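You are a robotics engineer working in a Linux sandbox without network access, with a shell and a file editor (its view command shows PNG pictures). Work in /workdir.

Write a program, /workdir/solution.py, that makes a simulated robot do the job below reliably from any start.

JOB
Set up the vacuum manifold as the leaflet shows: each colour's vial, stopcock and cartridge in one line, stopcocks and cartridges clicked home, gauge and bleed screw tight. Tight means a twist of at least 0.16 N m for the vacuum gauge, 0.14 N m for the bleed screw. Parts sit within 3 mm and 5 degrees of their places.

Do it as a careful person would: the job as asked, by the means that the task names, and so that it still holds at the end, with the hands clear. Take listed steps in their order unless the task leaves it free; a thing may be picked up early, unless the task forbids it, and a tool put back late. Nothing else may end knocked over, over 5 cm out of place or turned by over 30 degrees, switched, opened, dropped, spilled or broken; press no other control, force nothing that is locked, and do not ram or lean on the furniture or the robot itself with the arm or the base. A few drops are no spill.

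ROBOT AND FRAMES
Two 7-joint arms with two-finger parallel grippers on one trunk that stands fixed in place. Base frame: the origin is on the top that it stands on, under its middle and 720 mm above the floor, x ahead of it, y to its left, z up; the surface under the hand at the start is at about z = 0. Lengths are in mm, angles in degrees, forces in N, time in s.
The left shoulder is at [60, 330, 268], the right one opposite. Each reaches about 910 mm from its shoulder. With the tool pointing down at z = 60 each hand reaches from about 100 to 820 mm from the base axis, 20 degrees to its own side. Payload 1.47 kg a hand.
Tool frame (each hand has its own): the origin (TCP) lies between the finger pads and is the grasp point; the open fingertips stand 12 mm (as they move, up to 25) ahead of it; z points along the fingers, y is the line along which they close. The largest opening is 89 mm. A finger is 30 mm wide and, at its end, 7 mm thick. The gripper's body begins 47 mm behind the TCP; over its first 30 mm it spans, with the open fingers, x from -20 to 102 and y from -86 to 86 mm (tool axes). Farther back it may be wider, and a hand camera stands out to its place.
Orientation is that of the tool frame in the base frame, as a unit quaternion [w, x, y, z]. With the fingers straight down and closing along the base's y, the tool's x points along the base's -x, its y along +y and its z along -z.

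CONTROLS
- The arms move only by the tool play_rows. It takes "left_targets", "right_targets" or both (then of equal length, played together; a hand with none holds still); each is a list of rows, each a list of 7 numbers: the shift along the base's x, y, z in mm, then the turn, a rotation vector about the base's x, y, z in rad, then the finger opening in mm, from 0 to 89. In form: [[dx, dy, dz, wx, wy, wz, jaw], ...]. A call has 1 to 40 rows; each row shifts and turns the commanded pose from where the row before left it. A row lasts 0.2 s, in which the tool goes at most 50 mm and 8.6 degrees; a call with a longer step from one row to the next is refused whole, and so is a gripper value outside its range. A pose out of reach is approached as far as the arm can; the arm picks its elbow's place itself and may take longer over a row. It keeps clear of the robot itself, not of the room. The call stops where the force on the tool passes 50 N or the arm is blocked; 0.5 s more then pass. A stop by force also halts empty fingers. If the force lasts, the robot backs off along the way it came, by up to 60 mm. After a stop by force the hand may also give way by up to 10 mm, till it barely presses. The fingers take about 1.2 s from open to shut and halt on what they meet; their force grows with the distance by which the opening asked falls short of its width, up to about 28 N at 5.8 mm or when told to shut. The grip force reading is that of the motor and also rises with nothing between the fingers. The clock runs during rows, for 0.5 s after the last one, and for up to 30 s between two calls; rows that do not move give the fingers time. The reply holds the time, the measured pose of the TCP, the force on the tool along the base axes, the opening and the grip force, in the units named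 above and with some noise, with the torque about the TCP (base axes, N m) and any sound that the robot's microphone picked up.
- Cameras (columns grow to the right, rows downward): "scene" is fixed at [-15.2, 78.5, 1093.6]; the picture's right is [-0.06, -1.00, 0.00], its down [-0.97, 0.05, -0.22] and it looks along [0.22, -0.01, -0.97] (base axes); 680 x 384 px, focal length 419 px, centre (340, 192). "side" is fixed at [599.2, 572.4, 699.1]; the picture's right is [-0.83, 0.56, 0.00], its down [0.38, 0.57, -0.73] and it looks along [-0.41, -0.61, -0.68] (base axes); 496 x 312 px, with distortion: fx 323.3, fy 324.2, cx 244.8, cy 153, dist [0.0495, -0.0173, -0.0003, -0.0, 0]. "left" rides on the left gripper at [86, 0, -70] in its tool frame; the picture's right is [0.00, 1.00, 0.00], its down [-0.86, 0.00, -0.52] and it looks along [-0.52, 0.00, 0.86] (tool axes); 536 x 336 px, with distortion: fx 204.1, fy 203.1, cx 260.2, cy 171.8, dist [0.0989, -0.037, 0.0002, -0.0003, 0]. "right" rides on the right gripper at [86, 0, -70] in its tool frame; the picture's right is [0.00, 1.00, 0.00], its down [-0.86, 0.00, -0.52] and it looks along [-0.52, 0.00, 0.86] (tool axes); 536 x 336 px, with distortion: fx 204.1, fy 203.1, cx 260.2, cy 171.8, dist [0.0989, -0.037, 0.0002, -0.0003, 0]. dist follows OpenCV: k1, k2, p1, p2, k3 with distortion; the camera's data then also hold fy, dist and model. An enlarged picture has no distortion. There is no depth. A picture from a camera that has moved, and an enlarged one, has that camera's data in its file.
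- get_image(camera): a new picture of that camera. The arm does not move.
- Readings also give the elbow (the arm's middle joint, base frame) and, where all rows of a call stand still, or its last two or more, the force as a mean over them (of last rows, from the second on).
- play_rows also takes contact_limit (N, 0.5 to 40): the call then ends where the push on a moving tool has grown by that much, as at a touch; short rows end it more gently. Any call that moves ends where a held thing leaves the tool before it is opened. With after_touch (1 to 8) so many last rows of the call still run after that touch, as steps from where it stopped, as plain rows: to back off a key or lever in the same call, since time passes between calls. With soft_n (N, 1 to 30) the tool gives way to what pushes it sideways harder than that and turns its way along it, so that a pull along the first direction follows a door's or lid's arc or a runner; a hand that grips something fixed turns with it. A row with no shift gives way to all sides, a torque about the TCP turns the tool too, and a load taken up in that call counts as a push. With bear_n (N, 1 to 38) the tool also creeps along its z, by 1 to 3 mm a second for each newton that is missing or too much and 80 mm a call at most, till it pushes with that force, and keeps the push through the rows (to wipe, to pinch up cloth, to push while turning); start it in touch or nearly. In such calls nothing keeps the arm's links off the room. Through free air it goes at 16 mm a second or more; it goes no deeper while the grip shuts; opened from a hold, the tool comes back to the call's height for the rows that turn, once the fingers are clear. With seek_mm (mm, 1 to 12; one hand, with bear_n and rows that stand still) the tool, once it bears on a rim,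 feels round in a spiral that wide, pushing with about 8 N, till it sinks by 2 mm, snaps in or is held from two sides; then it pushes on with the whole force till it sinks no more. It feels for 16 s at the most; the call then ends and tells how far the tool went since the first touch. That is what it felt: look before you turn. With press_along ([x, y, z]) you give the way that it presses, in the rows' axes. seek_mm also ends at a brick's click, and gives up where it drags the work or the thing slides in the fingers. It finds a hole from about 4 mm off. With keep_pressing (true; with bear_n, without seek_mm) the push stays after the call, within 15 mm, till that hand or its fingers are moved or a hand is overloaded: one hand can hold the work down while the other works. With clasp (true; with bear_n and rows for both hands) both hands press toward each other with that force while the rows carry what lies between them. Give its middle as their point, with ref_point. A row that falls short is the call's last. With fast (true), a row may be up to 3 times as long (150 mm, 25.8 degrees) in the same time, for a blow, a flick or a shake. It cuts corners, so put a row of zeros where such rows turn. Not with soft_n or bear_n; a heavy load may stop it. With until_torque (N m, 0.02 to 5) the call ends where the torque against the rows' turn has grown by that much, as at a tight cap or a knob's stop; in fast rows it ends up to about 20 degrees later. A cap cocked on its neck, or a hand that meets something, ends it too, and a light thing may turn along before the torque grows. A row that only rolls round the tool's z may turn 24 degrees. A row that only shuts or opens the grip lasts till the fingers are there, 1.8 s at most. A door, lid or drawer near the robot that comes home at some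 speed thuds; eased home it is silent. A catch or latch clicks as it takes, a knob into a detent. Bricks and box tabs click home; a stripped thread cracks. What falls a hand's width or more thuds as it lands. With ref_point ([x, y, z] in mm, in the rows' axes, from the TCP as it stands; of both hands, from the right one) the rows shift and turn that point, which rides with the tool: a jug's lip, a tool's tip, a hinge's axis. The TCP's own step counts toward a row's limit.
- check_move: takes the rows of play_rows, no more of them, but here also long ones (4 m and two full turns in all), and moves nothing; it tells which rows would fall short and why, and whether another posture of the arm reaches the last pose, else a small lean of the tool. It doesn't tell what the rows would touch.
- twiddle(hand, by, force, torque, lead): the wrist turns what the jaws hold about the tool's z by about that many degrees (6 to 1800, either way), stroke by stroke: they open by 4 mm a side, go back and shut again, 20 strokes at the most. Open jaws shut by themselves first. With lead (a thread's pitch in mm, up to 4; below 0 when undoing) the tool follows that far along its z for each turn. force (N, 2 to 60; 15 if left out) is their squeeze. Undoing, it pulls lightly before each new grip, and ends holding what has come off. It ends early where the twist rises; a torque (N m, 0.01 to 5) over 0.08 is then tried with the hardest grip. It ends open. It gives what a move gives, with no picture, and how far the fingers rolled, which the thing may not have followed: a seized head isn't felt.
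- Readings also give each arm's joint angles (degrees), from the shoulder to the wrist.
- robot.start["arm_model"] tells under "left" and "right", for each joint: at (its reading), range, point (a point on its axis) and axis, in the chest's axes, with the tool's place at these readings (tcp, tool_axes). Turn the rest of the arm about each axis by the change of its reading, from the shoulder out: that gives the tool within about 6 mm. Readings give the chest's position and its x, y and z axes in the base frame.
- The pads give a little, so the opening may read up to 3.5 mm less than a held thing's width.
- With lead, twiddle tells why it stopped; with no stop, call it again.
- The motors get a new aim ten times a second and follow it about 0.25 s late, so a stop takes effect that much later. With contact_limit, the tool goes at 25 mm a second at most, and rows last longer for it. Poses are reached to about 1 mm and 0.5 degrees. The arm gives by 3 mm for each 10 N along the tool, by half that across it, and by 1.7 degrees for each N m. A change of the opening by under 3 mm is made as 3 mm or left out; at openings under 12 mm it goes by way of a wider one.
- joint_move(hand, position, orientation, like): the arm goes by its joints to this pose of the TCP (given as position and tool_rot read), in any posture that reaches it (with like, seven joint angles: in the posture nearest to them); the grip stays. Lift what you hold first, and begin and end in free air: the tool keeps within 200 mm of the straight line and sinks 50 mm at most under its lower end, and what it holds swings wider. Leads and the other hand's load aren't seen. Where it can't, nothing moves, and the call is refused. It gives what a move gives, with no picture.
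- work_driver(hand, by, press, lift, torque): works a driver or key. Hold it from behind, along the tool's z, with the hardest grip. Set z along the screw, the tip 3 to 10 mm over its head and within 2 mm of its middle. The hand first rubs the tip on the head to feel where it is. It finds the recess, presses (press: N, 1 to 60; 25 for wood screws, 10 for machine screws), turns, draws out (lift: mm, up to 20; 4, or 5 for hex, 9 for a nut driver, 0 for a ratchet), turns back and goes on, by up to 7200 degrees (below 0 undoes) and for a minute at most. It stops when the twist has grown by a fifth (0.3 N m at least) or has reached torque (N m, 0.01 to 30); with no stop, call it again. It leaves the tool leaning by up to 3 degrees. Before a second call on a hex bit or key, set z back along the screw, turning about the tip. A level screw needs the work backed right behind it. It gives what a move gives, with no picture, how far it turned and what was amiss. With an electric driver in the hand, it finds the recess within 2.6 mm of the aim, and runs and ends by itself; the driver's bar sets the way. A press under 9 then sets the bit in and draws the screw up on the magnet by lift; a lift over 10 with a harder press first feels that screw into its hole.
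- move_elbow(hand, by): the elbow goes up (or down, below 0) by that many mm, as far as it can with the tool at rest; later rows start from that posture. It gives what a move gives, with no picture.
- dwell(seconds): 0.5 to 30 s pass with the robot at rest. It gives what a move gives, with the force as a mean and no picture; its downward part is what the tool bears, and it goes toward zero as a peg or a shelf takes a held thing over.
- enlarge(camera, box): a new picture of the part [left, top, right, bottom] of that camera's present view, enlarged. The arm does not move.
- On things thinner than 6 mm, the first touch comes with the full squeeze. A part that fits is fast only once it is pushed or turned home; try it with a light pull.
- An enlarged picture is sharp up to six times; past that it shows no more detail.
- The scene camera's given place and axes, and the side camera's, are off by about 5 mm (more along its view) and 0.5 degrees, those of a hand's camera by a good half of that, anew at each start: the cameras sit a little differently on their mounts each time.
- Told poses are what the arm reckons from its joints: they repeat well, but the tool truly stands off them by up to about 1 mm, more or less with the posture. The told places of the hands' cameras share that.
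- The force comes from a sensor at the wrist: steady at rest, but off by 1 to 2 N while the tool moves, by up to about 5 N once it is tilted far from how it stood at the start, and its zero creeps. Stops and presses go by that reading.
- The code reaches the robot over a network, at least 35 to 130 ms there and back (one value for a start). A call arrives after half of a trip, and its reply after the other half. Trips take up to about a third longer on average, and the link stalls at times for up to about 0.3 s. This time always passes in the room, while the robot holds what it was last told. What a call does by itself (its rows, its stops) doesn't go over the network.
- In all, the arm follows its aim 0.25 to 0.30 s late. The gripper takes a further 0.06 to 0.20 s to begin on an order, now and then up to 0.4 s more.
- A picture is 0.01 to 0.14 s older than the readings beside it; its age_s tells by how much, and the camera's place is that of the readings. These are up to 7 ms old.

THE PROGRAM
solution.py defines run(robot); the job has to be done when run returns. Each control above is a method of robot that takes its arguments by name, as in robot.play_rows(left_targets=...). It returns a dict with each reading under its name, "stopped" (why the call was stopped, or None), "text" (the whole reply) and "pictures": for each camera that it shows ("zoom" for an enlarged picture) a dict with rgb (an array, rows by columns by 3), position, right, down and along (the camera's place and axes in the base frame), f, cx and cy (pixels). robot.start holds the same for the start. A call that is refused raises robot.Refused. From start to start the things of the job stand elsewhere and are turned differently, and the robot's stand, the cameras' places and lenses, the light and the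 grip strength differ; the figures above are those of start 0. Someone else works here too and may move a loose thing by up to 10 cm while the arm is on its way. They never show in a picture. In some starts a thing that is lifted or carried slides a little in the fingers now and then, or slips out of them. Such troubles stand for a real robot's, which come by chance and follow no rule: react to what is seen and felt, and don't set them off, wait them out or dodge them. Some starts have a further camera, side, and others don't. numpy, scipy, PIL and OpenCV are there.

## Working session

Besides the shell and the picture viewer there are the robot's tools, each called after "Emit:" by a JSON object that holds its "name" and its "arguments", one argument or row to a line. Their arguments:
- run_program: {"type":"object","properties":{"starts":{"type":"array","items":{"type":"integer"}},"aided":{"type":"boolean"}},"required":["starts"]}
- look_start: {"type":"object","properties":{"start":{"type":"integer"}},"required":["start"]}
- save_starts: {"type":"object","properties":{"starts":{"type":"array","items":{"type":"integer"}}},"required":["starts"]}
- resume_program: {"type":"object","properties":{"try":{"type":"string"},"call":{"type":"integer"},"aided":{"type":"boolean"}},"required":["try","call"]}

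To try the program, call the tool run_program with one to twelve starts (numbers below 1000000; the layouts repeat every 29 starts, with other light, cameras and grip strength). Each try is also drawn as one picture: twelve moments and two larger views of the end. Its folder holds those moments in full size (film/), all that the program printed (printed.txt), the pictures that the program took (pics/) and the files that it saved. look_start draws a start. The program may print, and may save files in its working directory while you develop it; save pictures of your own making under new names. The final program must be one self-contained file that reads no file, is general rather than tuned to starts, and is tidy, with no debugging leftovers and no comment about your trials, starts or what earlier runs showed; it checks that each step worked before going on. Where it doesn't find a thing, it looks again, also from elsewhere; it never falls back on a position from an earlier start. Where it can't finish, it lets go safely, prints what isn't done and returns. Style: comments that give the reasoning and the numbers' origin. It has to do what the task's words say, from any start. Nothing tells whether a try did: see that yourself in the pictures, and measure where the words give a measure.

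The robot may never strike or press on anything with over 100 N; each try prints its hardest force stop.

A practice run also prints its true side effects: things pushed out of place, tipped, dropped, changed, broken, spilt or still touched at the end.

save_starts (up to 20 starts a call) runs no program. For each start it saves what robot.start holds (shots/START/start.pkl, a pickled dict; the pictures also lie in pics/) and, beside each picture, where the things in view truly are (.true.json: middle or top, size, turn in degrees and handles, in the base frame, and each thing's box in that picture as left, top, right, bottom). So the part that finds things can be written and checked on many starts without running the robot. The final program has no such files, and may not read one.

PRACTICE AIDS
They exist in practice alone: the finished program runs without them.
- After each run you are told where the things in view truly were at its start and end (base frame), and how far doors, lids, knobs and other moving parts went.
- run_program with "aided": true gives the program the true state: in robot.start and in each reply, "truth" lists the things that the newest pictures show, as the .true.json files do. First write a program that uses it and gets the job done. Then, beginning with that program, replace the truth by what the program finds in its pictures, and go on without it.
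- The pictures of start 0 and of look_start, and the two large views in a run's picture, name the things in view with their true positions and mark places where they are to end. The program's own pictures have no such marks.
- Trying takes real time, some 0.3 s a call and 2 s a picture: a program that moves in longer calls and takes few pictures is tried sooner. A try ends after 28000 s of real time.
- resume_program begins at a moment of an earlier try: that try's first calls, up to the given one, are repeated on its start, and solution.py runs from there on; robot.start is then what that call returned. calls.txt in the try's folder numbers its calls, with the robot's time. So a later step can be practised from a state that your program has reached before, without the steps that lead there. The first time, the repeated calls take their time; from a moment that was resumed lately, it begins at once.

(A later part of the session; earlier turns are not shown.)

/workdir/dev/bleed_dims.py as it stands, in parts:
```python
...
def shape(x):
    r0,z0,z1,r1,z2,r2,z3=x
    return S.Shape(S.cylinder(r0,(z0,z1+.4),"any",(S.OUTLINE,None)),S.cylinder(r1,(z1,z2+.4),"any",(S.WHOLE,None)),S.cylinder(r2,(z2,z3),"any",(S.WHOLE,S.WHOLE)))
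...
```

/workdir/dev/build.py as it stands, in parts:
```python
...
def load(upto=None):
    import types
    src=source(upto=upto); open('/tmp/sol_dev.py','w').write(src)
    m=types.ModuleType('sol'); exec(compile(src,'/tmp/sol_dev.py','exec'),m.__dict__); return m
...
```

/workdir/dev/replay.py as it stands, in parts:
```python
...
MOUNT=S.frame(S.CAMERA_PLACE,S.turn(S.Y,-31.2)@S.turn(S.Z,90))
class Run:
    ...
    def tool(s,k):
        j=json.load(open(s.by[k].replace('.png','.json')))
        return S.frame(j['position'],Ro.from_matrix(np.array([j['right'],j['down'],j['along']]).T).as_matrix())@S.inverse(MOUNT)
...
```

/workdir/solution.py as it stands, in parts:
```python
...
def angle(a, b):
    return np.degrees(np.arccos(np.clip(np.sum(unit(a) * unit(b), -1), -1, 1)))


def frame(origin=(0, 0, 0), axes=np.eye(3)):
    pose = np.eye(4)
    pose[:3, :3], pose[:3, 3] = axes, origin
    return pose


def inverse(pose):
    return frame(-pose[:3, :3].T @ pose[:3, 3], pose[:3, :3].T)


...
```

```bash
cd /workdir && grep -n "def feature" -A22 solution.py; grep -n "^LEVER" -B2 -A6 solution.py; grep -n "def fit_grip" -A22 solution.py; ls -t dev/*.py | head -20; grep -ln "sight_lever" dev/*.py
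```

```text
356:def feature(rgb, look):
357-    """How much each pixel has this look, scaled so that a sure edge steps by about 1 or more."""
358-    r, g, b = rgb[..., 0], rgb[..., 1], rgb[..., 2]
359-    if look == "white":
360-        return np.log(np.minimum(np.minimum(r, g), b) + 12) / 0.12
361-    if look == "dark":
362-        return np.log(g + 12) / -0.12
363-    if look == "any":
364-        # Bare steel may match the bench in brightness, yet differ from it in tint.
365-        return (np.log(g + 12) + 1j * np.log((b + 12) / (r + 12))) / 0.05
366-    excess = {"red": lambda: (r - np.maximum(g, b) - 0.6 * np.abs(g - b)) / (r + 15) / 0.45,
367-              "yellow": lambda: (np.minimum(r, g) - b) / (np.maximum(r, g) + 15) / 0.5,
368-              "green": lambda: (g - np.maximum(r, b)) / (g + 15) / 0.35,
369-              "blue": lambda: (b - np.maximum(r, g)) / (b + 15) / 0.45}[look]()
370-    return 3 * np.clip(excess, 0, 1)
371-
372-
373-class View:
374-    """An enlarged picture, which has no distortion, or several from one spot joined into one."""
375-
376-    def __init__(self, pictures, camera):
377-        first = pictures[0]
378-        self.camera, self.f = camera, first["f"]
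264-      [(-40, -62, 5.4), (40, -62, 3.8)] + [(x, y, 2.6) for x in (-69, -23, 23, 69) for y in (0, 55)]])
265-VIAL_HOLDER = Shape(Solid((-95, 95), (-20, 20), (0, 25), "dark"))
266:LEVER = Shape(cylinder(6.5, (7, 28)), Solid((9.5, 11.7), (-1.8, 1.8), (8.6, 24.2), "white"))      # a stopcock's
267-# A leaflet's frame lies in its face, with x along the foot and y up the slope.
268-LEAFLET = Shape(Solid((-210, 210), (0, 298), (0, 0), "white", (None, WHOLE)),
269-                Solid((-215, 215), (0, 303), (-130, 0), clear=True))
270-LEAFLET_SLOPE = 63
271-
272-
1571:    def fit_grip(self, arm, views):
1572-        """Correct the held part's pose in the hand; gives how far its ends were off, or None.
1573-
1574-        Between flat pads it can only slide along them and swivel about the line of closing. One
1575-        view tells little along its own line of sight, so that way it is then left as it is.
1576-        """
1577-        part, tool = arm.load, arm.pose
1578-        pose = tool @ arm.grip
1579-        axes = axes_along(views[0].eye - place(pose, part.shape.middle), tool[:3, 1])
1580-        single = len(views) == 1 and part is not self.lid
1581-        stray = np.array((1, 6, 0.2, 10, 1, 1) if single else (1.5, 6, 6, 10, 3, 3))
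1582-        poses = [shifted(p, k * axes[:, 1]) for k in (0, -5, 5)
1583-                 for p in turned_copies(pose, tool[:3, 1], (0, -12, 12, -25, 25), part.stem + part.length * Z)]
1584-        screens = self.screens()
1585-        # A lever that has merely turned would otherwise count against the pose as it was.
1586-        stayed = self.fit_lever(arm, pose, views) if part.kind == "stopcock" else pose
1587-        score, found = fit(views, part.shape, [pose, stayed], stray * (1, 1, 1, 0.3, 1, 1), axes, screens, (3, 2, 1.2))
1588-        other_score, other = fit(views, part.shape, poses, stray, axes, screens)
1589-        if other_score > score + 0.08:
1590-            score, found = other_score, other
1591-        if len(views) > 1:      # the two arms' errors differ, so the hand that is to act has the last word
1592-            found = fit(views[:1], part.shape, found, (2, 2, 0.2, 1, 1, 1), axes, screens, (3, 2, 1.2))[1]
1593-        if part.kind == "stopcock":
dev/final_038.py
dev/replay.py
dev/final_037.py
dev/pics.py
dev/final_034.py
dev/truthlog.py
dev/resume.py
dev/bleed_eval.py
dev/bleed_dims.py
dev/bleed_data.py
dev/why.py
dev/noway3.py
dev/e9.py
dev/calerr.py
dev/conf2.py
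dev/tloc2.py
dev/conf.py
dev/evals.py
dev/noway2.py
dev/noway.py
dev/final_037.py
dev/final_038.py
```

```bash
cd /workdir && python - <<'E'
import sys; sys.path.insert(0,'dev')
from replay import *
import cv2
r=Run('039_start337')
ims=[]
for k in (460,468,470):
    t=r.tool(k); print(k,np.round(t[:3,3],1),np.round(t[:3,0],3),np.round(t[:3,2],3),np.degrees(np.arctan2(t[1,0],t[0,0])))
    im=cv2.imread(r.by[k]); h,w=im.shape[:2]
    ims.append(cv2.resize(im[int(h*.25):int(h*.75),int(w*.4):int(w*.6)],None,fx=4,fy=4,interpolation=cv2.INTER_CUBIC))
print(im.shape)
cv2.imwrite('view/b.png',np.hstack(ims))
E
```

```text
460 [324.1 230.  178.4] [-0.966 -0.257  0.008] [-0.009  0.001 -1.   ] -165.11628367551378
468 [327.3 231.9 154. ] [-0.984 -0.177  0.033] [-0.034  0.002 -0.999] -169.80238199283346
470 [327.5 231.9 154.1] [-0.978 -0.208  0.032] [-0.033  0.    -0.999] -167.9870780415438
(332, 536, 3)
```

View /workdir/view/b.png

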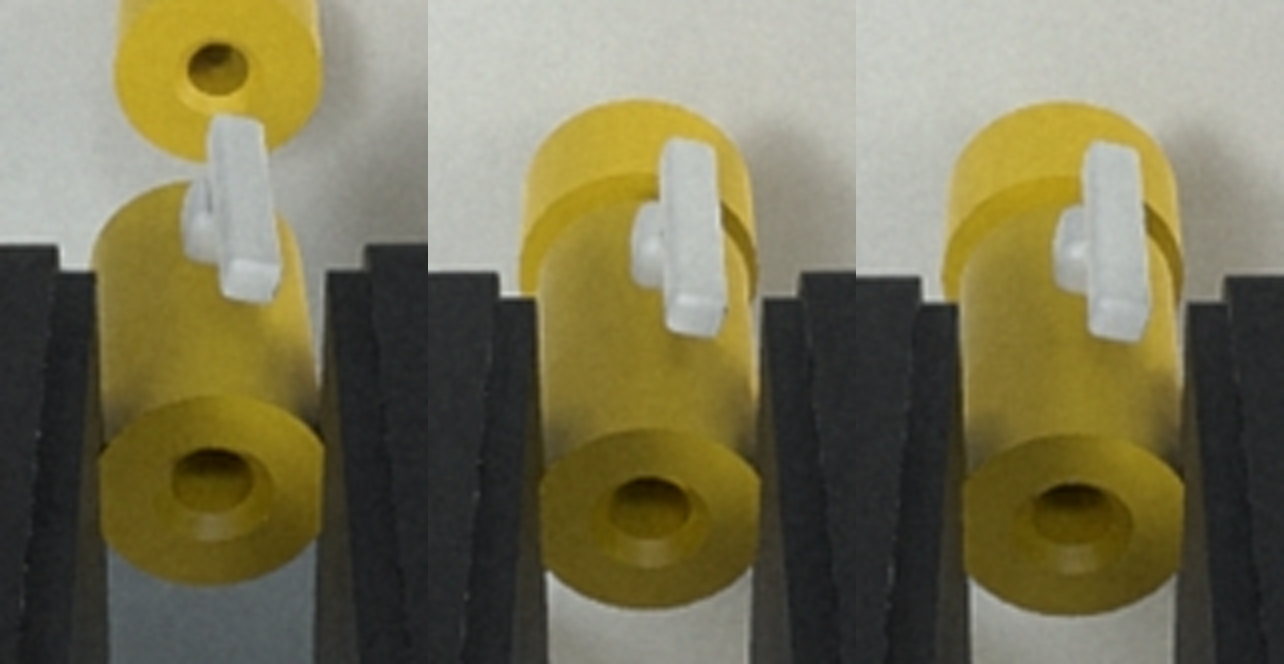

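```bash
cd /workdir && grep -n "FIRM_PUSH =\|LIGHT_PUSH =" solution.py; grep -n "def let_go" -A24 solution.py; sed -n 458,478p runs/039_start337/calls.txt | tr '\n' ';'; echo; sed -n 352,366p runs/039_start337/calls.txt | tr '\n' ';'; echo;  sed -n 536,553p runs/039_start337/calls.txt | tr '\n' ';'; echo; python - <<'E'
import sys; sys.path.insert(0,'dev')
from replay import *
import cv2
r=Run('039_start337')
ims=[]
for k in (352,359,403,411,460,468,470,536,546):
    t=r.tool(k); print(k,np.round(t[:3,3],1),np.round(t[:3,2],3),np.round(np.degrees(np.arctan2(t[1,0],t[0,0])),1))
for k in (359,411,470,546):
    im=cv2.imread(r.by[k]); h,w=im.shape[:2]
    ims.append(cv2.resize(im[int(h*.25):int(h*.75),int(w*.4):int(w*.6)],(320,500),interpolation=cv2.INTER_CUBIC))
cv2.imwrite('view/b.png',np.hstack(ims))
E
ls dev/*.md dev/*.txt 2>/dev/null
```

```text
2053:LIGHT_PUSH = 5      # well over the force sensor's error
2054:FIRM_PUSH = 22      # the push fits click home at 10 to 15 N
2170:    def let_go(self, arm, pose, margin=ROOMY):
2171-        arm.load.pose, arm.load = pose, None
2172-        arm.set_fingers(arm.gap + 2 * margin)
2173-        arm.withdraw()
2174-
2175-    def pass_over(self, giver, plan):
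2176-        scout, part, taker, held = self.scout, giver.load, giver.other, plan.held
2177-        self.attempt = part, giver, plan.tool
2178-        taker.set_fingers(held.width + 2 * ROOMY)
2179-        giver.travel(plan.postures[0])
2180-        taker.travel(plan.postures[1])
2181-        start, views = taker.pose, [scout.look_at_load(giver, giver)]
2182-        try:
2183-            for ahead in (25, 0):
2184-                views.insert(0, scout.look_at_load(taker, giver))
2185-                if scout.fit_grip(giver, views) is None:
2186-                    raise Setback(f"the {part.name} isn't seen in the hand")
2187-                goal = self.planner.taking(giver, held)
2188-                if goal is None or not taker.reaches(goal @ frame(-ahead * Z)):
2189-                    raise Setback(f"the other hand can't get at the {part.name}")
2190-                taker.glide(goal @ frame(-25 * Z))
2191-            if taker.feel(goal) > 2.5:
2192-                raise Setback(f"the hands met before the {part.name} was reached")
2193-            grip = inverse(taker.pose) @ giver.pose @ giver.grip
2194-            taker.set_fingers(0)
458 897.7 s play_rows;459 897.7 s enlarge;460 897.9 s enlarge;461 898.9 s play_rows;462 899.9 s dwell;463 902.1 s play_rows;464 902.8 s play_rows;465 905.4 s play_rows;466 908.0 s play_rows;467 908.8 s play_rows;468 908.8 s enlarge;469 909.6 s play_rows;470 909.7 s enlarge;471 912.3 s play_rows;472 913.1 s play_rows;473 913.8 s play_rows;474 914.6 s play_rows;475 916.2 s play_rows;476 917.4 s play_rows;477 920.1 s joint_move;478 920.2 s enlarge;
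352 741.2 s enlarge;353 742.7 s play_rows;354 743.7 s dwell;355 745.9 s play_rows;356 746.6 s play_rows;357 749.2 s play_rows;358 750.0 s play_rows;359 750.0 s enlarge;360 752.7 s play_rows;361 753.5 s play_rows;362 754.2 s play_rows;363 755.0 s play_rows;364 756.4 s play_rows;365 757.6 s play_rows;366 759.6 s joint_move;
536 1005.5 s enlarge;537 1006.5 s play_rows;538 1007.5 s dwell;539 1009.7 s play_rows;540 1010.5 s play_rows;541 1013.0 s play_rows;542 1015.6 s play_rows;543 1016.4 s play_rows;544 1017.1 s play_rows;545 1017.9 s play_rows;546 1018.0 s enlarge;547 1020.6 s play_rows;548 1021.4 s play_rows;549 1022.1 s play_rows;550 1022.9 s play_rows;551 1024.5 s play_rows;552 1025.5 s play_rows;553 1027.9 s joint_move;
352 [322.7 272.7 175.1] [ 0.003  0.003 -1.   ] 179.7
359 [323.7 271.7 147.6] [-0.002  0.002 -1.   ] -158.5
403 [324.9 146.3 175. ] [-0.003 -0.    -1.   ] -164.6
411 [323.1 146.6 147.7] [-0.017 -0.014 -1.   ] -161.4
460 [324.1 230.  178.4] [-0.009  0.001 -1.   ] -165.1
468 [327.3 231.9 154. ] [-0.034  0.002 -0.999] -169.8
470 [327.5 231.9 154.1] [-0.033  0.    -0.999] -168.0
536 [324.4 188.8 175.4] [-0.002  0.003 -1.   ] -179.8
546 [324.4 189.5 148. ] [-0.011  0.001 -1.   ] 178.9
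```

View /workdir/view/b.png

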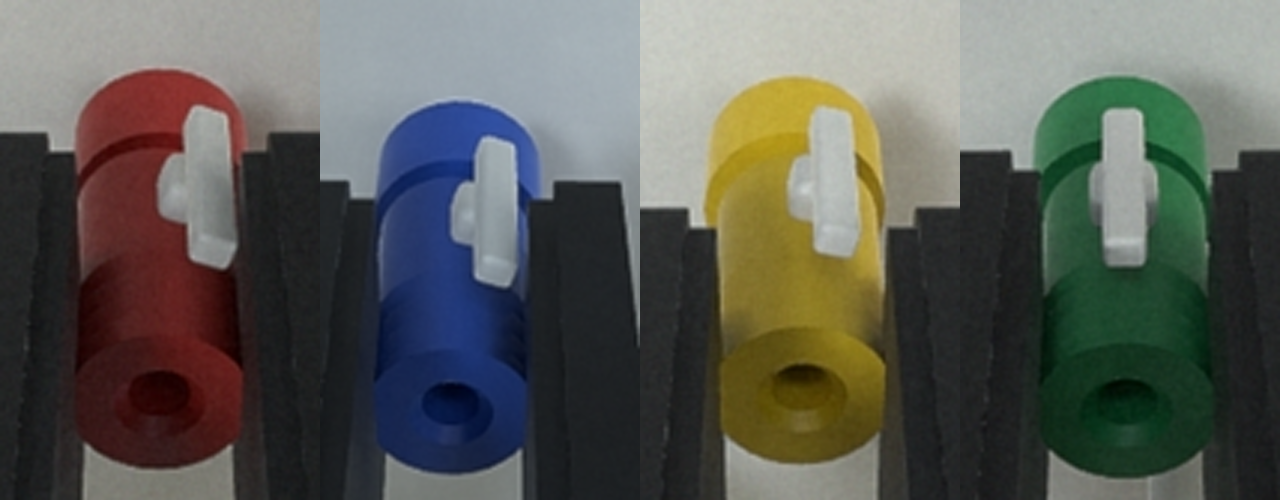

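```bash
cd /workdir && cat > dev/depths.py <<'E'
import sys; sys.path.insert(0,'dev')
from replay import *
import os
rows=[]
for d in sorted(glob.glob('runs/03[4789]_start*')):
    calls=[l.split() for l in open(d+'/calls.txt')]
    files=sorted(glob.glob(d+'/pics/*_zoom.json'),key=lambda f:int(f.split('/')[-1].split('_')[0]))
    ks=[int(c[0]) for c in calls if c[-1]=='enlarge']
    tw=[int(c[0]) for c in calls if c[-1]=='twiddle']
    if not tw: continue
    out=[]; last=None
    for k,f in zip(ks,files):
        if k<tw[-1]: continue
        j=json.load(open(f))
        t=S.frame(j['position'],Ro.from_matrix(np.array([j['right'],j['down'],j['along']]).T).as_matrix())@S.inverse(MOUNT)
        if t[2,2]<-0.85 and 135<t[2,3]<163 and any(c[-1]=='dwell' for c in calls[max(k-18,0):k]):
            e=(k,round(t[2,3],1),round(t[0,3],1),round(t[1,3]),round(S.angle(t[:3,2],-S.Z)))
            if out and k-out[-1][0]<=3: out[-1]=e
            else: out.append(e)
    print(d[5:],' '.join(f"{k}:z{z}/y{y}/t{a}" for k,z,x,y,a in out))
E
timeout 200 python -u dev/depths.py; grep -n "^def top_hold" -A16 solution.py; grep -n "^def centred" -A10 solution.py; sed -n 1593,1602p solution.py; sed -n 1646,1669p solution.py
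```

```text
034_start300 378:z147.9/y30/t1 434:z146.7/y-12/t1 487:z151.6/y-53/t1 549:z149.2/y74/t1
034_start301 397:z150.3/y-102/t1 451:z148.0/y23/t1 505:z149.6/y-19/t1 561:z147.5/y-61/t1 676:z158.6/y-171/t0 725:z159.4/y-8/t0
034_start302 362:z148.4/y-110/t0 423:z147.9/y-26/t1 502:z147.9/y-68/t1 600:z147.2/y-153/t1 744:z157.7/y-23/t0 792:z158.2/y-261/t0
034_start303 355:z147.9/y173/t1 408:z149.9/y132/t2 464:z151.9/y45/t1 472:z151.6/y43/t1
034_start304 380:z147.3/y31/t0 461:z149.1/y-11/t1 540:z148.8/y73/t1 614:z148.8/y-53/t0 680:z158.8/y19/t0 728:z158.2/y-207/t0 778:z158.9/y139/t0
034_start305 356:z148.9/y331/t1 366:z155.8/y280/t0 407:z148.2/y289/t1 463:z146.7/y247/t1 544:z148.5/y374/t1 601:z161.5/y497/t22 655:z161.3/y95/t22 705:z159.0/y442/t0
034_start306 362:z147.9/y-27/t1 414:z145.9/y-153/t0 424:z154.9/y-285/t0 488:z147.3/y-111/t1 545:z150.7/y-70/t1 611:z157.6/y-66/t0
034_start307 341:z147.1/y231/t1 351:z155.6/y218/t0 397:z148.0/y147/t1 452:z147.1/y273/t0 540:z147.6/y188/t0 651:z158.4/y-133/t0
034_start308 359:z147.1/y273/t0 412:z147.3/y147/t1 470:z151.8/y231/t1 480:z140.4/y2/t0 547:z147.8/y189/t0
034_start309 355:z147.0/y-103/t0 436:z147.1/y-19/t0 470:z162.8/y-274/t0 543:z146.1/y24/t1 598:z145.7/y-61/t1
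034_start310 
034_start311 348:z145.6/y-68/t1 358:z156.7/y-365/t22 434:z148.7/y-111/t1 489:z149.7/y-27/t1 499:z154.7/y-167/t0 547:z153.8/y-155/t4 661:z158.6/y-84/t0 709:z157.8/y-236/t0
037_start312 405:z148.9/y88/t1 462:z151.3/y174/t1 515:z148.5/y47/t1 523:z140.4/y292/t0 595:z151.2/y131/t1 604:z158.4/y-87/t0
037_start313 446:z148.2/y30/t1 504:z151.4/y-11/t1 769:z152.3/y74/t1
037_start314 383:z146.8/y47/t1 435:z150.9/y172/t1 512:z147.3/y88/t1 567:z151.0/y130/t1 623:z142.6/y-42/t0
037_start315 397:z147.5/y-152/t0 477:z151.9/y-110/t1 556:z148.0/y-27/t1 634:z149.1/y-69/t0 740:z157.8/y-122/t0 791:z158.4/y-188/t0
037_start316 402:z149.1/y273/t2 457:z150.5/y231/t1 508:z148.2/y190/t0 561:z149.1/y146/t1 571:z158.4/y-96/t0 688:z158.0/y-24/t0 757:z158.8/y63/t0
037_start317 383:z148.9/y123/t0 438:z150.7/y38/t1 514:z146.6/y80/t1 525:z155.0/y-130/t0 567:z151.0/y-4/t1 600:z140.7/y-5/t2 681:z148.0/y-4/t1 739:z158.0/y45/t0
037_start318 394:z147.5/y169/t1 447:z147.6/y128/t1 483:z144.8/y85/t1 557:z150.1/y44/t2 567:z158.2/y-254/t0 616:z157.9/y34/t0 723:z159.1/y5/t0
037_start319 405:z157.5/y-94/t22 461:z148.1/y-4/t1 517:z147.8/y122/t0 593:z147.7/y82/t1 674:z148.3/y38/t1 827:z158.8/y-36/t0 874:z158.2/y-35/t0
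037_start320 338:z148.6/y274/t1 347:z155.4/y-34/t0 393:z148.2/y190/t1 447:z149.9/y232/t1 502:z146.7/y148/t2 657:z158.1/y-168/t0
037_start321 357:z148.6/y273/t0 410:z148.4/y189/t1 462:z147.4/y231/t1 541:z148.4/y146/t2 647:z158.9/y15/t0
037_start322 348:z148.7/y-62/t1 360:z155.1/y-223/t0 428:z147.5/y-20/t0 509:z148.2/y-103/t1 563:z146.7/y22/t0 680:z159.5/y-27/t0 725:z158.3/y-64/t0
037_start339 352:z147.5/y72/t0 407:z149.8/y-53/t1 459:z147.8/y-10/t0 537:z147.3/y31/t1 622:z158.4/y-268/t0
038_start323 349:z146.7/y30/t0 403:z147.2/y-10/t0 489:z148.2/y-53/t2 499:z157.5/y-224/t22 564:z149.1/y73/t1 626:z158.2/y58/t0
038_start324 354:z147.5/y273/t1 409:z151.3/y231/t1 419:z140.9/y89/t0 556:z149.5/y189/t1
038_start325 400:z148.5/y-20/t1 410:z157.8/y-319/t22 497:z150.4/y-103/t1 556:z147.9/y21/t2 636:z148.7/y-62/t0
038_start326 443:z148.1/y89/t1 501:z152.9/y130/t1 553:z147.4/y173/t2 563:z154.9/y-106/t0 615:z146.5/y47/t2 672:z157.8/y-38/t0 676:z143.1/y21/t0 778:z158.9/y49/t0
038_start327 346:z148.2/y174/t1 396:z149.7/y89/t1 406:z156.9/y-202/t22 468:z148.8/y131/t1 544:z150.3/y48/t2 554:z158.4/y-322/t0 649:z159.1/y171/t0 698:z157.8/y16/t0
038_start328 437:z146.8/y72/t1 491:z146.6/y-54/t1 545:z146.5/y-12/t1 598:z148.1/y30/t1
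038_start329 421:z148.3/y30/t1 475:z148.6/y-12/t1 487:z155.1/y-14/t0 528:z150.4/y-53/t2 590:z150.7/y71/t2
038_start330 402:z146.9/y-104/t1 464:z149.1/y21/t0 519:z149.2/y-63/t1 576:z149.7/y-20/t1 705:z159.3/y-171/t0 754:z158.6/y80/t0
038_start331 350:z149.2/y-110/t1 410:z151.0/y-27/t1 486:z145.6/y-68/t1 583:z145.7/y-153/t1 645:z158.6/y-74/t0 752:z158.5/y-261/t0
038_start332 369:z147.6/y173/t1 418:z147.7/y131/t1 429:z139.5/y-24/t0 471:z150.6/y46/t2 483:z155.2/y-76/t0 553:z148.0/y88/t0 563:z143.2/y-353/t0 610:z159.3/y25/t0 658:z160.6/y-210/t22
038_start342 410:z146.7/y-52/t1 418:z155.7/y-82/t22 473:z146.1/y31/t1 530:z148.5/y-11/t2 637:z147.8/y72/t1 800:z157.2/y-53/t0
038_start346 411:z146.9/y124/t1 466:z150.2/y41/t1 548:z149.0/y82/t1 599:z147.5/y-3/t0 609:z142.7/y-470/t0 657:z158.3/y48/t0
039_start333 352:z148.2/y31/t0 434:z147.8/y-10/t1 511:z147.6/y73/t1 586:z148.4/y-52/t2 652:z159.1/y19/t0 700:z157.8/y-206/t0 752:z159.1/y136/t0
039_start334 343:z147.8/y333/t1 396:z147.7/y290/t1 453:z148.4/y248/t2 543:z147.7/y375/t1 599:z162.2/y498/t22 656:z161.8/y97/t22 705:z159.6/y445/t0
039_start335 358:z148.1/y-27/t1 409:z149.5/y-153/t1 419:z155.1/y-285/t0 553:z149.3/y-68/t0 609:z147.4/y-111/t1 672:z158.0/y-136/t0
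039_start336 406:z149.0/y230/t0 461:z148.7/y146/t1 519:z149.0/y272/t1 604:z151.4/y188/t1
039_start337 359:z147.6/y272/t0 411:z147.7/y147/t1 470:z154.1/y232/t2 546:z148.0/y189/t1
039_start338 353:z149.2/y-103/t1 434:z146.8/y-18/t2 486:z152.2/y23/t1 545:z150.6/y-59/t2 702:z158.3/y-189/t0
039_start341 345:z146.4/y90/t1 399:z147.4/y173/t1 456:z147.6/y47/t1 533:z146.8/y131/t1 542:z158.1/y-88/t0
039_start343 393:z147.5/y47/t2 445:z148.0/y173/t1 520:z146.2/y89/t1 575:z151.1/y130/t1 629:z142.6/y-44/t0 677:z159.1/y203/t0
039_start344 409:z148.6/y-153/t0 490:z147.0/y-111/t1 568:z149.6/y-27/t1 648:z150.3/y-70/t1 807:z158.8/y-188/t0
039_start345 390:z147.8/y272/t1 445:z151.3/y231/t1 547:z147.8/y189/t0 602:z148.2/y147/t2 770:z157.9/y64/t0
039_start347 364:z146.5/y173/t1 432:z147.5/y131/t1 507:z149.7/y47/t1 544:z144.7/y90/t2 602:z158.2/y34/t0 710:z158.7/y4/t0
039_start368 353:z148.6/y73/t2 410:z148.2/y-54/t1 467:z149.0/y-5/t2 506:z146.5/y-11/t1 560:z148.5/y30/t1 570:z160.3/y-465/t22 642:z158.4/y-270/t0
1704:def top_hold(part, roll, depth):
1705-    return hold(part, pointing_down(roll), part.stem + (part.length - depth) * Z)
1706-
1707-
1708-def hands_apart(relative, giver_width, taker_width):
1709-    """How far the taker's open hand, at this pose in the giver's frame, stays from the giver's
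1710-    hand, shut or open; and the same should the part lie 3 degrees otherwise."""
1711-    shape, points = hand_shape(taker_width + 2 * ROOMY)
1712-    points, gaps, levers = place(relative, points), [], []
1713-    for other, skin in (hand_shape(giver_width), hand_shape(giver_width + 2 * ROOMY)):
1714-        gaps += [other.distance(points), shape.distance(place(inverse(relative), skin))]
1715-        levers += [norm(points - 20 * Z), norm(skin - 20 * Z)]
1716-    gaps = np.concatenate(gaps)
1717-    return gaps.min(), (gaps - 0.05 * np.concatenate(levers)).min()
1718-
1719-
1720-class Planner:
2064:def centred(part, grip, gap):
2065-    """The grip with the part's stem where the shut pads leave it: midway, but for a lever."""
2066-    offset = -np.sign(grip[1, 0]) * max(gap - 13, 0) / 2 * (part.kind == "stopcock")
2067-    return shifted(grip, (offset - place(grip, part.stem + part.length * Z)[1]) * Y)
2068-
2069-
2070-class Job:
2071-    def __init__(self, robot):
2072-        room, readings = Room(), dict(robot.start)
2073-        self.arms = left, right = [Arm(robot, name, room, readings) for name in ("left", "right")]
2074-        left.other, right.other = right, left
        if part.kind == "stopcock":
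            found = self.fit_lever(arm, found, views)
        if len(part.spins) > 1:     # a round part shows no turn about its axis
            found = frame(found[:3, 3], axes_along(found[:3, 2], pose[:3, 0]))
        ends = np.array([(0, 0, 0), (0, 0, part.length)])
        if score < 0.33:
            return None
        arm.grip = inverse(tool) @ found
        return norm(place(found, ends) - place(pose, ends)).max()

    def check_grip(self, arm, doubtful):
        """See how the part sits in the hand. If it may have slid, the other camera gives the depth."""
        own, before = self.look_at_load(arm, arm), arm.grip
        moved = self.fit_grip(arm, [own])
        if moved is None or ((moved > 2 or doubtful) and arm.load is not self.lid):
            point = place(arm.pose @ arm.grip, 6 * Z)

            def from_behind(tool, sight):
                """Square to the own camera's sight, and between the fingers."""
                hidden = hand_shape(arm.gap)[0].distance(
                    place(inverse(arm.pose), point + np.arange(5, 200, 5)[:, None] * sight)).min() < 2
                return np.inf if hidden else 3 * (abs(sight @ unit(own.eye - point)) + abs(sight @ arm.pose[:3, 1]))

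            if self.go_and_see(arm.other, point, from_behind, reach=290, slant=50):
                views = [self.look_at_load(eye, arm) for eye in (arm, arm.other)]
                arm.grip = before       # the single view may have misled
                moved = self.fit_grip(arm, views)
                arm.other.park()
        if moved is None:
            raise Setback(f"the {arm.load.name} isn't seen in the hand")
        if arm.load.kind == "stopcock" and not self.shows_lever(arm, own):
            raise Setback(f"the lever of the {arm.load.name} isn't in sight")

# ---------------------------------------------------------------------------------------------
```

```bash
cd /workdir && grep -n "top_hold\|\.head\b" solution.py; grep -n "^class Part" -A48 solution.py | grep -n -i "stopcock\|head\|mouth\|stem" ; grep -n "stopcock\": " -A3 solution.py | head -20; grep -n "def finger_reach" -A4 solution.py; grep -n "def takings\|def taking" -A22 solution.py | head -60; sed -n 2070,2095p solution.py; grep -n "def feel" -A16 solution.py;  cat dev/src/09_dev.py | head -60
```

```text
298:            self.length, self.spot, self.head = 74, 59, 17
307:            self.length, self.spot, self.head = 28, 16.5, 10
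320:            self.length, self.spot, self.head = 73, 51, 15
329:            self.length, self.spot, self.head = 37, 32, 13
337:            self.length, self.spot, self.head = 30, 26, 11
343:            self.length, self.spot, self.head = 38, 21, 17
1704:def top_hold(part, roll, depth):
1802:            yield 0.15 * (part.head - depth) + 0.3 * max(8 - depth, 0) + 0.4 * (keyed and roll != 180)
1803:            held = self.once((part, roll, depth), lambda: top_hold(part, roll, depth))
1819:        return cheapest((option(roll, depth) for roll in rolls for depth in range(part.head, 5, -2)), 25000)
1870:        plain = top_hold(part, 180, part.head)
1914:                yield 0.1 * abs(held.depth - part.head)
1917:                yield 0.3 * (part.head + 2.5 - held.bare) * (use == "pass")
2299:        scout, held = self.scout, top_hold(part, 90, part.head)
8:280-    head:   how far the fingers reach over its top when they set it in.
10:282-    mouth:  how far above that the tip meets its hole.
17:289-        self.stem = np.zeros(3)         # a point on the line along which it is held
26:298-            self.length, self.spot, self.head = 74, 59, 17
29:301-            self.seat, self.mouth = 8, 33
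30:302-        elif kind == "stopcock":
35:307-            self.length, self.spot, self.head = 28, 16.5, 10
39:311-            self.seat, self.mouth = 104, 7
48:320-            self.length, self.spot, self.head = 73, 51, 15
1951:            rolls = {"lid": (90, 270), "stopcock": range(0, 360, 90)}.get(part.kind, range(0, 360, 15))
1952-            closings = [turn(axis, roll) @ pose[:3, 0] for roll in rolls]
1953-        else:
1954-            # Across the axis. Where a wall leaves no room for that: end to end or, if stubby, any way.
579:def finger_reach(opening):
580-    """How far the fingertips stand ahead of the TCP; each finger swings on a 55 mm link."""
581-    return np.sqrt(55 ** 2 - (max(opening - 18, 0) / 2) ** 2) - 29.5
582-
583-
1855:    def taking(giver, held):
1856-        """The other hand's pose for the part as it now sits in the giver's; or None. Where the
1857-        hands would touch, it takes less of the part, or comes a few degrees askew."""
1858-        exact, pivot = giver.grip @ inverse(held.grip), frame(20 * Z)
1859-        ways = itertools.product(range(int(held.depth) - 4), (0, 2, -2, 4, -4, 6, -6), (0, 6, -6))
1860-        for back, tilt, roll in sorted(ways, key=lambda w: w[0] + abs(w[1]) / 2 + abs(w[2]) / 5):
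1861-            relative = exact @ pivot @ frame(-back * Z, turn(X, tilt) @ turn(Z, roll)) @ inverse(pivot)
1862-            if hands_apart(relative, giver.gap, held.width)[0] > 1.5:
1863-                return giver.pose @ relative
1864-        return None
1865-
1866-    def picking(self, part, aside=False):
1867-        """The best way to pick the part up where it lies, with what has to follow; or None."""
1868-        pose, axis = part.pose, part.pose[:3, 2]
1869-        standing, floor = abs(axis[2]) > 0.95, max(place(pose, part.skin)[:, 2].min(), 0)
1870-        plain = top_hold(part, 180, part.head)
1871-        setters = [] if aside else [arm for arm in self.arms if part.kind == "lid"
1872-                                    or self.seating(arm, part, plain.grip, plain.width)]
1873-
1874-        def by_direction(key, closing):
1875-            if abs(closing[2]) > 0.44:      # beyond 26 degrees the lower finger can't get round the part
1876-                return None
1877-            ahead = turn(closing, key[1]) @ unit(closing * closing[2] - Z)
class Job:
    def __init__(self, robot):
        room, readings = Room(), dict(robot.start)
        self.arms = left, right = [Arm(robot, name, room, readings) for name in ("left", "right")]
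        left.other, right.other = right, left
        self.room, self.scout = room, Scout(room, self.arms)
        self.planner = Planner(self.scout)
        self.attempt = None     # the part, arm and tool pose now being tried
        self.slack = set()      # the screws that have been set in but aren't yet tight
        self.misses = 0         # how often the present grip has let its part down

    def holder(self, part):
        return next((arm for arm in self.arms if arm.load is part), None)

    def undone(self, parts):
        return [p for p in parts if p not in self.scout.home or p in self.slack]

    # -- single stages

    def pick(self, part, aside=False):
        scout = self.scout
        before = part.pose
        side = 0 if before is None else before[1, 3]
        scout.examine(part, min(self.arms, key=lambda arm: -arm.side * side))
        offset = (part.pose - scout.seat(part, 0))[:3, 3]
        if part in self.slack and norm(offset[:2]) < 4 and abs(offset[2]) < part.mouth:
1027:    def feel(self, goal, limit=4):
1028-        """Go gently till something is touched; gives how far from the goal the tool stopped.
1029-
1030-        A stop takes 0.25 s to act, so the last 10 mm, where a touch is likely, are taken slowly.
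1031-        """
1032-        step = goal[:3, 3] - self.pose[:3, 3]
1033-        last = unit(step) * min(norm(step), 10)
1034-        rows = self.rows(shifted(goal, -last), step=max(4, norm(step) / 30))
1035-        self.play(rows + [[*(last / 6).tolist(), 0, 0, 0, float(self.opening)]] * 6, contact_limit=limit)
1036-        return norm(goal[:3, 3] - self.pose[:3, 3])
1037-
1038-    def nudge(self, step):
1039-        self.play([[*np.asarray(step, float).tolist(), 0, 0, 0, float(self.opening)]])
1040-
1041-    def press(self, force, unloaded, **options):
1042-        """Creep straight down till the hand bears this force.
1043-
# DEV<
import pickle, time, traceback
LOGFILE = None
def note(*a):
    global LOGFILE
    if LOGFILE is None: LOGFILE = open('log.txt', 'w')
    def f(x):
        if isinstance(x, np.ndarray):
            if x.shape == (4, 4): return '[%s z%s x%s]' % (np.round(x[:3, 3], 1).tolist(), np.round(x[:3, 2], 3).tolist(), np.round(x[:3, 0], 2).tolist())
            return np.round(x, 2).tolist()
        return round(float(x), 2) if isinstance(x, (float, np.floating)) else x
    print(*[f(x) for x in a], file=LOGFILE, flush=True)
def trace(arm, control, arguments, reply):
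    if control == 'enlarge' and 'snap' not in reply['text']: return
    extra = [l for l in reply['text'].split('\n') if not l.startswith(('left_', 'right_', 'chest', 'time', 'truth', 'left joints', 'right joints'))]
    if control == 'check_move':
        if 'short' in reply['text']: note('   .', arm.name, control, extra)
        return
    opts = {k: v for k, v in arguments.items() if not k.endswith('targets') and k not in ('hand', 'position', 'orientation', 'like', 'press_along')}
    if 'like' in arguments: opts['dq'] = round(float(np.abs(arm.read('joint angles') - arguments['like']).max()), 1)
    note('   .', '%.1f' % reply.get('time', 0), '#%d' % NCALL[0], arm.name[0], control[:5], opts or '', arm.read('position'), 'F', arm.read('ft_force'), 'gap', arm.gap, [e[:260] for e in extra] or '')
TRUTH = {}
NPIC = [0]
NCALL = [0]
def keep_truth(reply):
    reply['pictures']['zoom']['index'] = NPIC[0]
    NPIC[0] += 1
    TRUTH.clear(); TRUTH.update({t['name'].replace('collection ', ''): t for t in reply.get('truth') or []})
def error(thing, pose):
    t = TRUTH.get('manifold tank' if thing.name == 'tank' else thing.name)
    if t is None or pose is None: return 'pic #%d' % NCALL[0]
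    return 'pic #%d err %s tilt %.0f/%s yaw %s' % (NCALL[0], np.round(place(pose, thing.shape.middle) - t['centre'], 1).tolist(), angle(pose[:3, 2], Z), t['tilt'], t['yaw'])
JOB = []
SNAPS = [0, None, 0]
def dev_pack(x):
    job = JOB[0]
    if isinstance(x, View): return ('@view', x.camera.arm.name, x.indices, x.world)
    if isinstance(x, Arm): return ('@arm', x.name)
    if isinstance(x, Thing) and x in job.room.things: return ('@thing', job.room.things.index(x))
    if isinstance(x, Thing): return None
    if isinstance(x, (list, tuple, set)): return [dev_pack(y) for y in x]
    if isinstance(x, SimpleNamespace): return ('@ns', {k: dev_pack(v) for k, v in vars(x).items()})
    return None if callable(x) else x
def dev_arms():
    job = JOB[0]
    return dict(readings={k: v for k, v in job.arms[0].readings.items() if k.startswith(('left_', 'right_', 'time'))},
                arms=[(dev_pack(a.load), None if a.grip is None else a.grip.copy(), a.opening, a.camera.correction, a.camera.gains) for a in job.arms])
def dev_world():
    job = JOB[0]
    return dict(dev_arms(), poses=[t.pose for t in job.room.things], leads=[list(getattr(t, 'leads', [])) for t in job.room.things],
                home=dev_pack(job.scout.home), failures=dev_pack(job.planner.failures), truth=dict(TRUTH), call=NCALL[0])
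def dev_wrap(cls, name, quiet=False):
    f = getattr(cls, name)
    def g(self, *a, **k):
        if not JOB or (SNAPS[2] and quiet): return f(self, *a, **k)
        if SNAPS[1] is None: SNAPS[1] = open('snaps.pkl', 'wb')
        n = SNAPS[0]; SNAPS[0] += 1
        pickle.dump(dict(cls=cls.__name__, name=name, self=dev_pack(self) if isinstance(self, Arm) else None, args=dev_pack(a), kw={q: dev_pack(v) for q, v in k.items()}, world=dev_world()), SNAPS[1]); SNAPS[1].flush()
        t = time.process_time(); SNAPS[2] += quiet
        if not quiet: note('@%d' % n, name)
```

```bash
cd /workdir && cat dev/ed.py | head -20; sed -n 60,100p dev/src/09_dev.py | cut -c1-200; grep -n "def aim_lever" -A14 dev/src/07_job.py; grep -n "aim_lever(arm" -B8 -A22 dev/src/07_job.py | grep -n "DEV\|note"; grep -n "    def call" -A22 solution.py; grep -n "    def play" -A14 solution.py; tail -25 dev/src/07_job.py
```

```text
def sub(f,a,b,n=1):
    import glob
    p=glob.glob('/workdir/dev/src/'+f+'*')[0]; s=open(p).read()
    assert s.count(a)>=1,(f,a)
    assert n==0 or s.count(a)==n,(f,a,s.count(a))
    open(p,'w').write(s.replace(a,b))
        if not quiet: note('@%d' % n, name)
        try: return f(self, *a, **k)
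        finally:
            SNAPS[2] -= quiet
            if quiet or time.process_time() - t > 3: note('@%d' % n, name, 'took %.1f' % (time.process_time() - t))
    setattr(cls, name, g)
class DevStop(Exception): pass
class DevRobot:
    def __init__(s, r): s.r = r; s.start = r.start; s.Refused = r.Refused
    def __getattr__(s, k):
        def f(**a):
            NCALL[0] += 1
            if NCALL[0] > DEV_CALLS or NPIC[0] > 400: raise DevStop()
            return getattr(s.r, k)(**a)
        return f
def dev_install():
    for name in ('locate', 'track', 'fit_grip', 'find_line', 'find_leads', 'calibrate', 'sight_manifold', 'fit_lever'): dev_wrap(Scout, name)
    for name in ('picking', 'seating', 'meeting', 'staging', 'raking'): dev_wrap(Planner, name, True)
    init, recover, travel = View.__init__, Job.recover, Arm.travel
    def new_init(self, pictures, camera):
        init(self, pictures, camera); self.indices = [p['index'] for p in pictures]; self.world = dev_arms()
    View.__init__ = new_init
    count = [0]
    def new_recover(self, s):
        count[0] += 1
        if count[0] > DEV_SETBACKS: raise DevStop()
        recover(self, s)
    Job.recover = new_recover
    def new_travel(self, goal):
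        try: travel(self, goal)
        except NoWay as e:
            n = SNAPS[0]; SNAPS[0] += 1
            if SNAPS[1] is None: SNAPS[1] = open('snaps.pkl', 'wb')
            pickle.dump(dict(cls='Arm', name='travel', self=dev_pack(self), args=[goal], kw={}, world=dev_world()), SNAPS[1]); SNAPS[1].flush()
            note('@%d' % n, 'NOWAY', e); raise
    Arm.travel = new_travel
DEV_SETBACKS = 12
DEV_CALLS = 1300
def run(robot):
    dev_install()
    JOB.append(Job(DevRobot(robot)))
240:    def aim_lever(self, arm, seat):
241-        """A stopcock clicks home at any turn, and it may have turned while it found its port."""
242-        for allowed in (1, 1.5, 2, 2.5):        # degrees; the hand turns to within a half
243-            pose = self.scout.sight_lever(arm)
244-            arm.grip, lever = inverse(arm.pose) @ pose, seat[:3, :3].T @ pose[:3, 0]
245-            off = np.degrees(np.arctan2(lever[1], lever[0]))
246-            note('  lever', off)  # DEV
247-            if abs(off) < allowed:
248-                return
249-            arm.glide(*turned_copies(arm.pose, Z, [-off], arm.grip[:3, 3]))
250-        raise Setback(f"the lever of the {arm.load.name} doesn't come straight")
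251-
252-    def stand_up(self, arm):
253-        """Only its ring holds a vial, so it stays at whatever slant it is let go."""
254-        for _ in range(2):
1:193-        note('  light', part.kind, tip())  # DEV
5:197-            note('  seek', part.kind, tip())  # DEV
14:206-                    note('  firm', part.kind, tip())  # DEV
27:219-        else: arm.camera.look(part.middle, 150); note('HOME', part.name, error(part, seat))  # DEV
717:    def call(self, control, **arguments):
718-        try:
719-            reply = getattr(self.robot, control)(**arguments)
720-        except self.robot.Refused as refusal:
721-            raise NoWay(f"{control} was refused: {refusal}") from None
722-        self.readings.update(reply)
723-        self.clicked |= "snap" in reply["text"]
724-        return reply
725-
726-    # -- kinematics
727-
728-    def forward(self, q):
729-        """The tool's pose and the balls' middles, for one posture or many."""
730-        upper = spin(q[..., 0], Z) @ spin(q[..., 1], Y) @ spin(q[..., 2], Z)
731-        fore = upper @ spin(q[..., 3], Y)
732-        hand = fore @ spin(q[..., 4], Z) @ spin(q[..., 5], Y)
733-        elbow = self.shoulder + upper @ self.UPPER
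734-        wrist = elbow + fore @ self.FORE
735-        tool = np.tile(np.eye(4), q.shape[:-1] + (1, 1))
736-        tool[..., :3, :3], tool[..., :3, 3] = hand @ spin(q[..., 6], Z) @ self.FLIP, wrist + hand @ self.HAND
737-        balls = ([self.shoulder + upper[..., 2] * k for k in (0, 100, 200)] + [elbow]
738-                 + [wrist - fore[..., 2] * k for k in (300, 225, 150, 75, 0)]
739-                 + [tool[..., :3, 3] - hand[..., 2] * k for k in (250, 185)])
988:    def play(self, rows, **options):
989-        return self.call("play_rows", **{f"{self.name}_targets": rows}, **options)
990-
991-    def reaches(self, *goals):
992-        """Whether the controller can take the tool through these poses on straight lines."""
993-        rows = self.rows(*goals, step=200, swivel=60)
994-        return "short" not in self.call("check_move", **{f"{self.name}_targets": rows})["text"]
995-
996-    def glide(self, *goals, step=25):
997-        rows = self.rows(*goals, step=step)
998-        for k in range(0, len(rows), 40):
999-            reply = self.play(rows[k:k + 40])
1000-            if reply["stopped"]:
1001-                raise Setback(f"the {self.name} hand was stopped: {reply['stopped']}")
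1002-
    def look_around(self):
        for _ in range(3):
            try:
                return self.scout.survey()
            except Setback as setback:
                self.recover(setback)
        return False

    def work(self):
        scout = self.scout
        try:
            if self.look_around():
                for kinds in (("vial",), ("lid",), ("gauge", "bleed"), ("stopcock",), ("cartridge",)):
                    if not self.do_step([p for p in scout.parts + [scout.lid] if p.kind in kinds]):
                        break
        except Exception as fault:      # whatever it is, the hands still have to let go safely
            import traceback; note(traceback.format_exc())  # DEV
            print(f"Stopped by a fault: {fault!r}")
        self.clear_away()
        missing = [p.name for p in self.undone(scout.parts + [scout.lid])]
        print("Not done: " + ", ".join(missing) if missing else "The manifold is set up.")


def run(robot):
    Job(robot).work()
```

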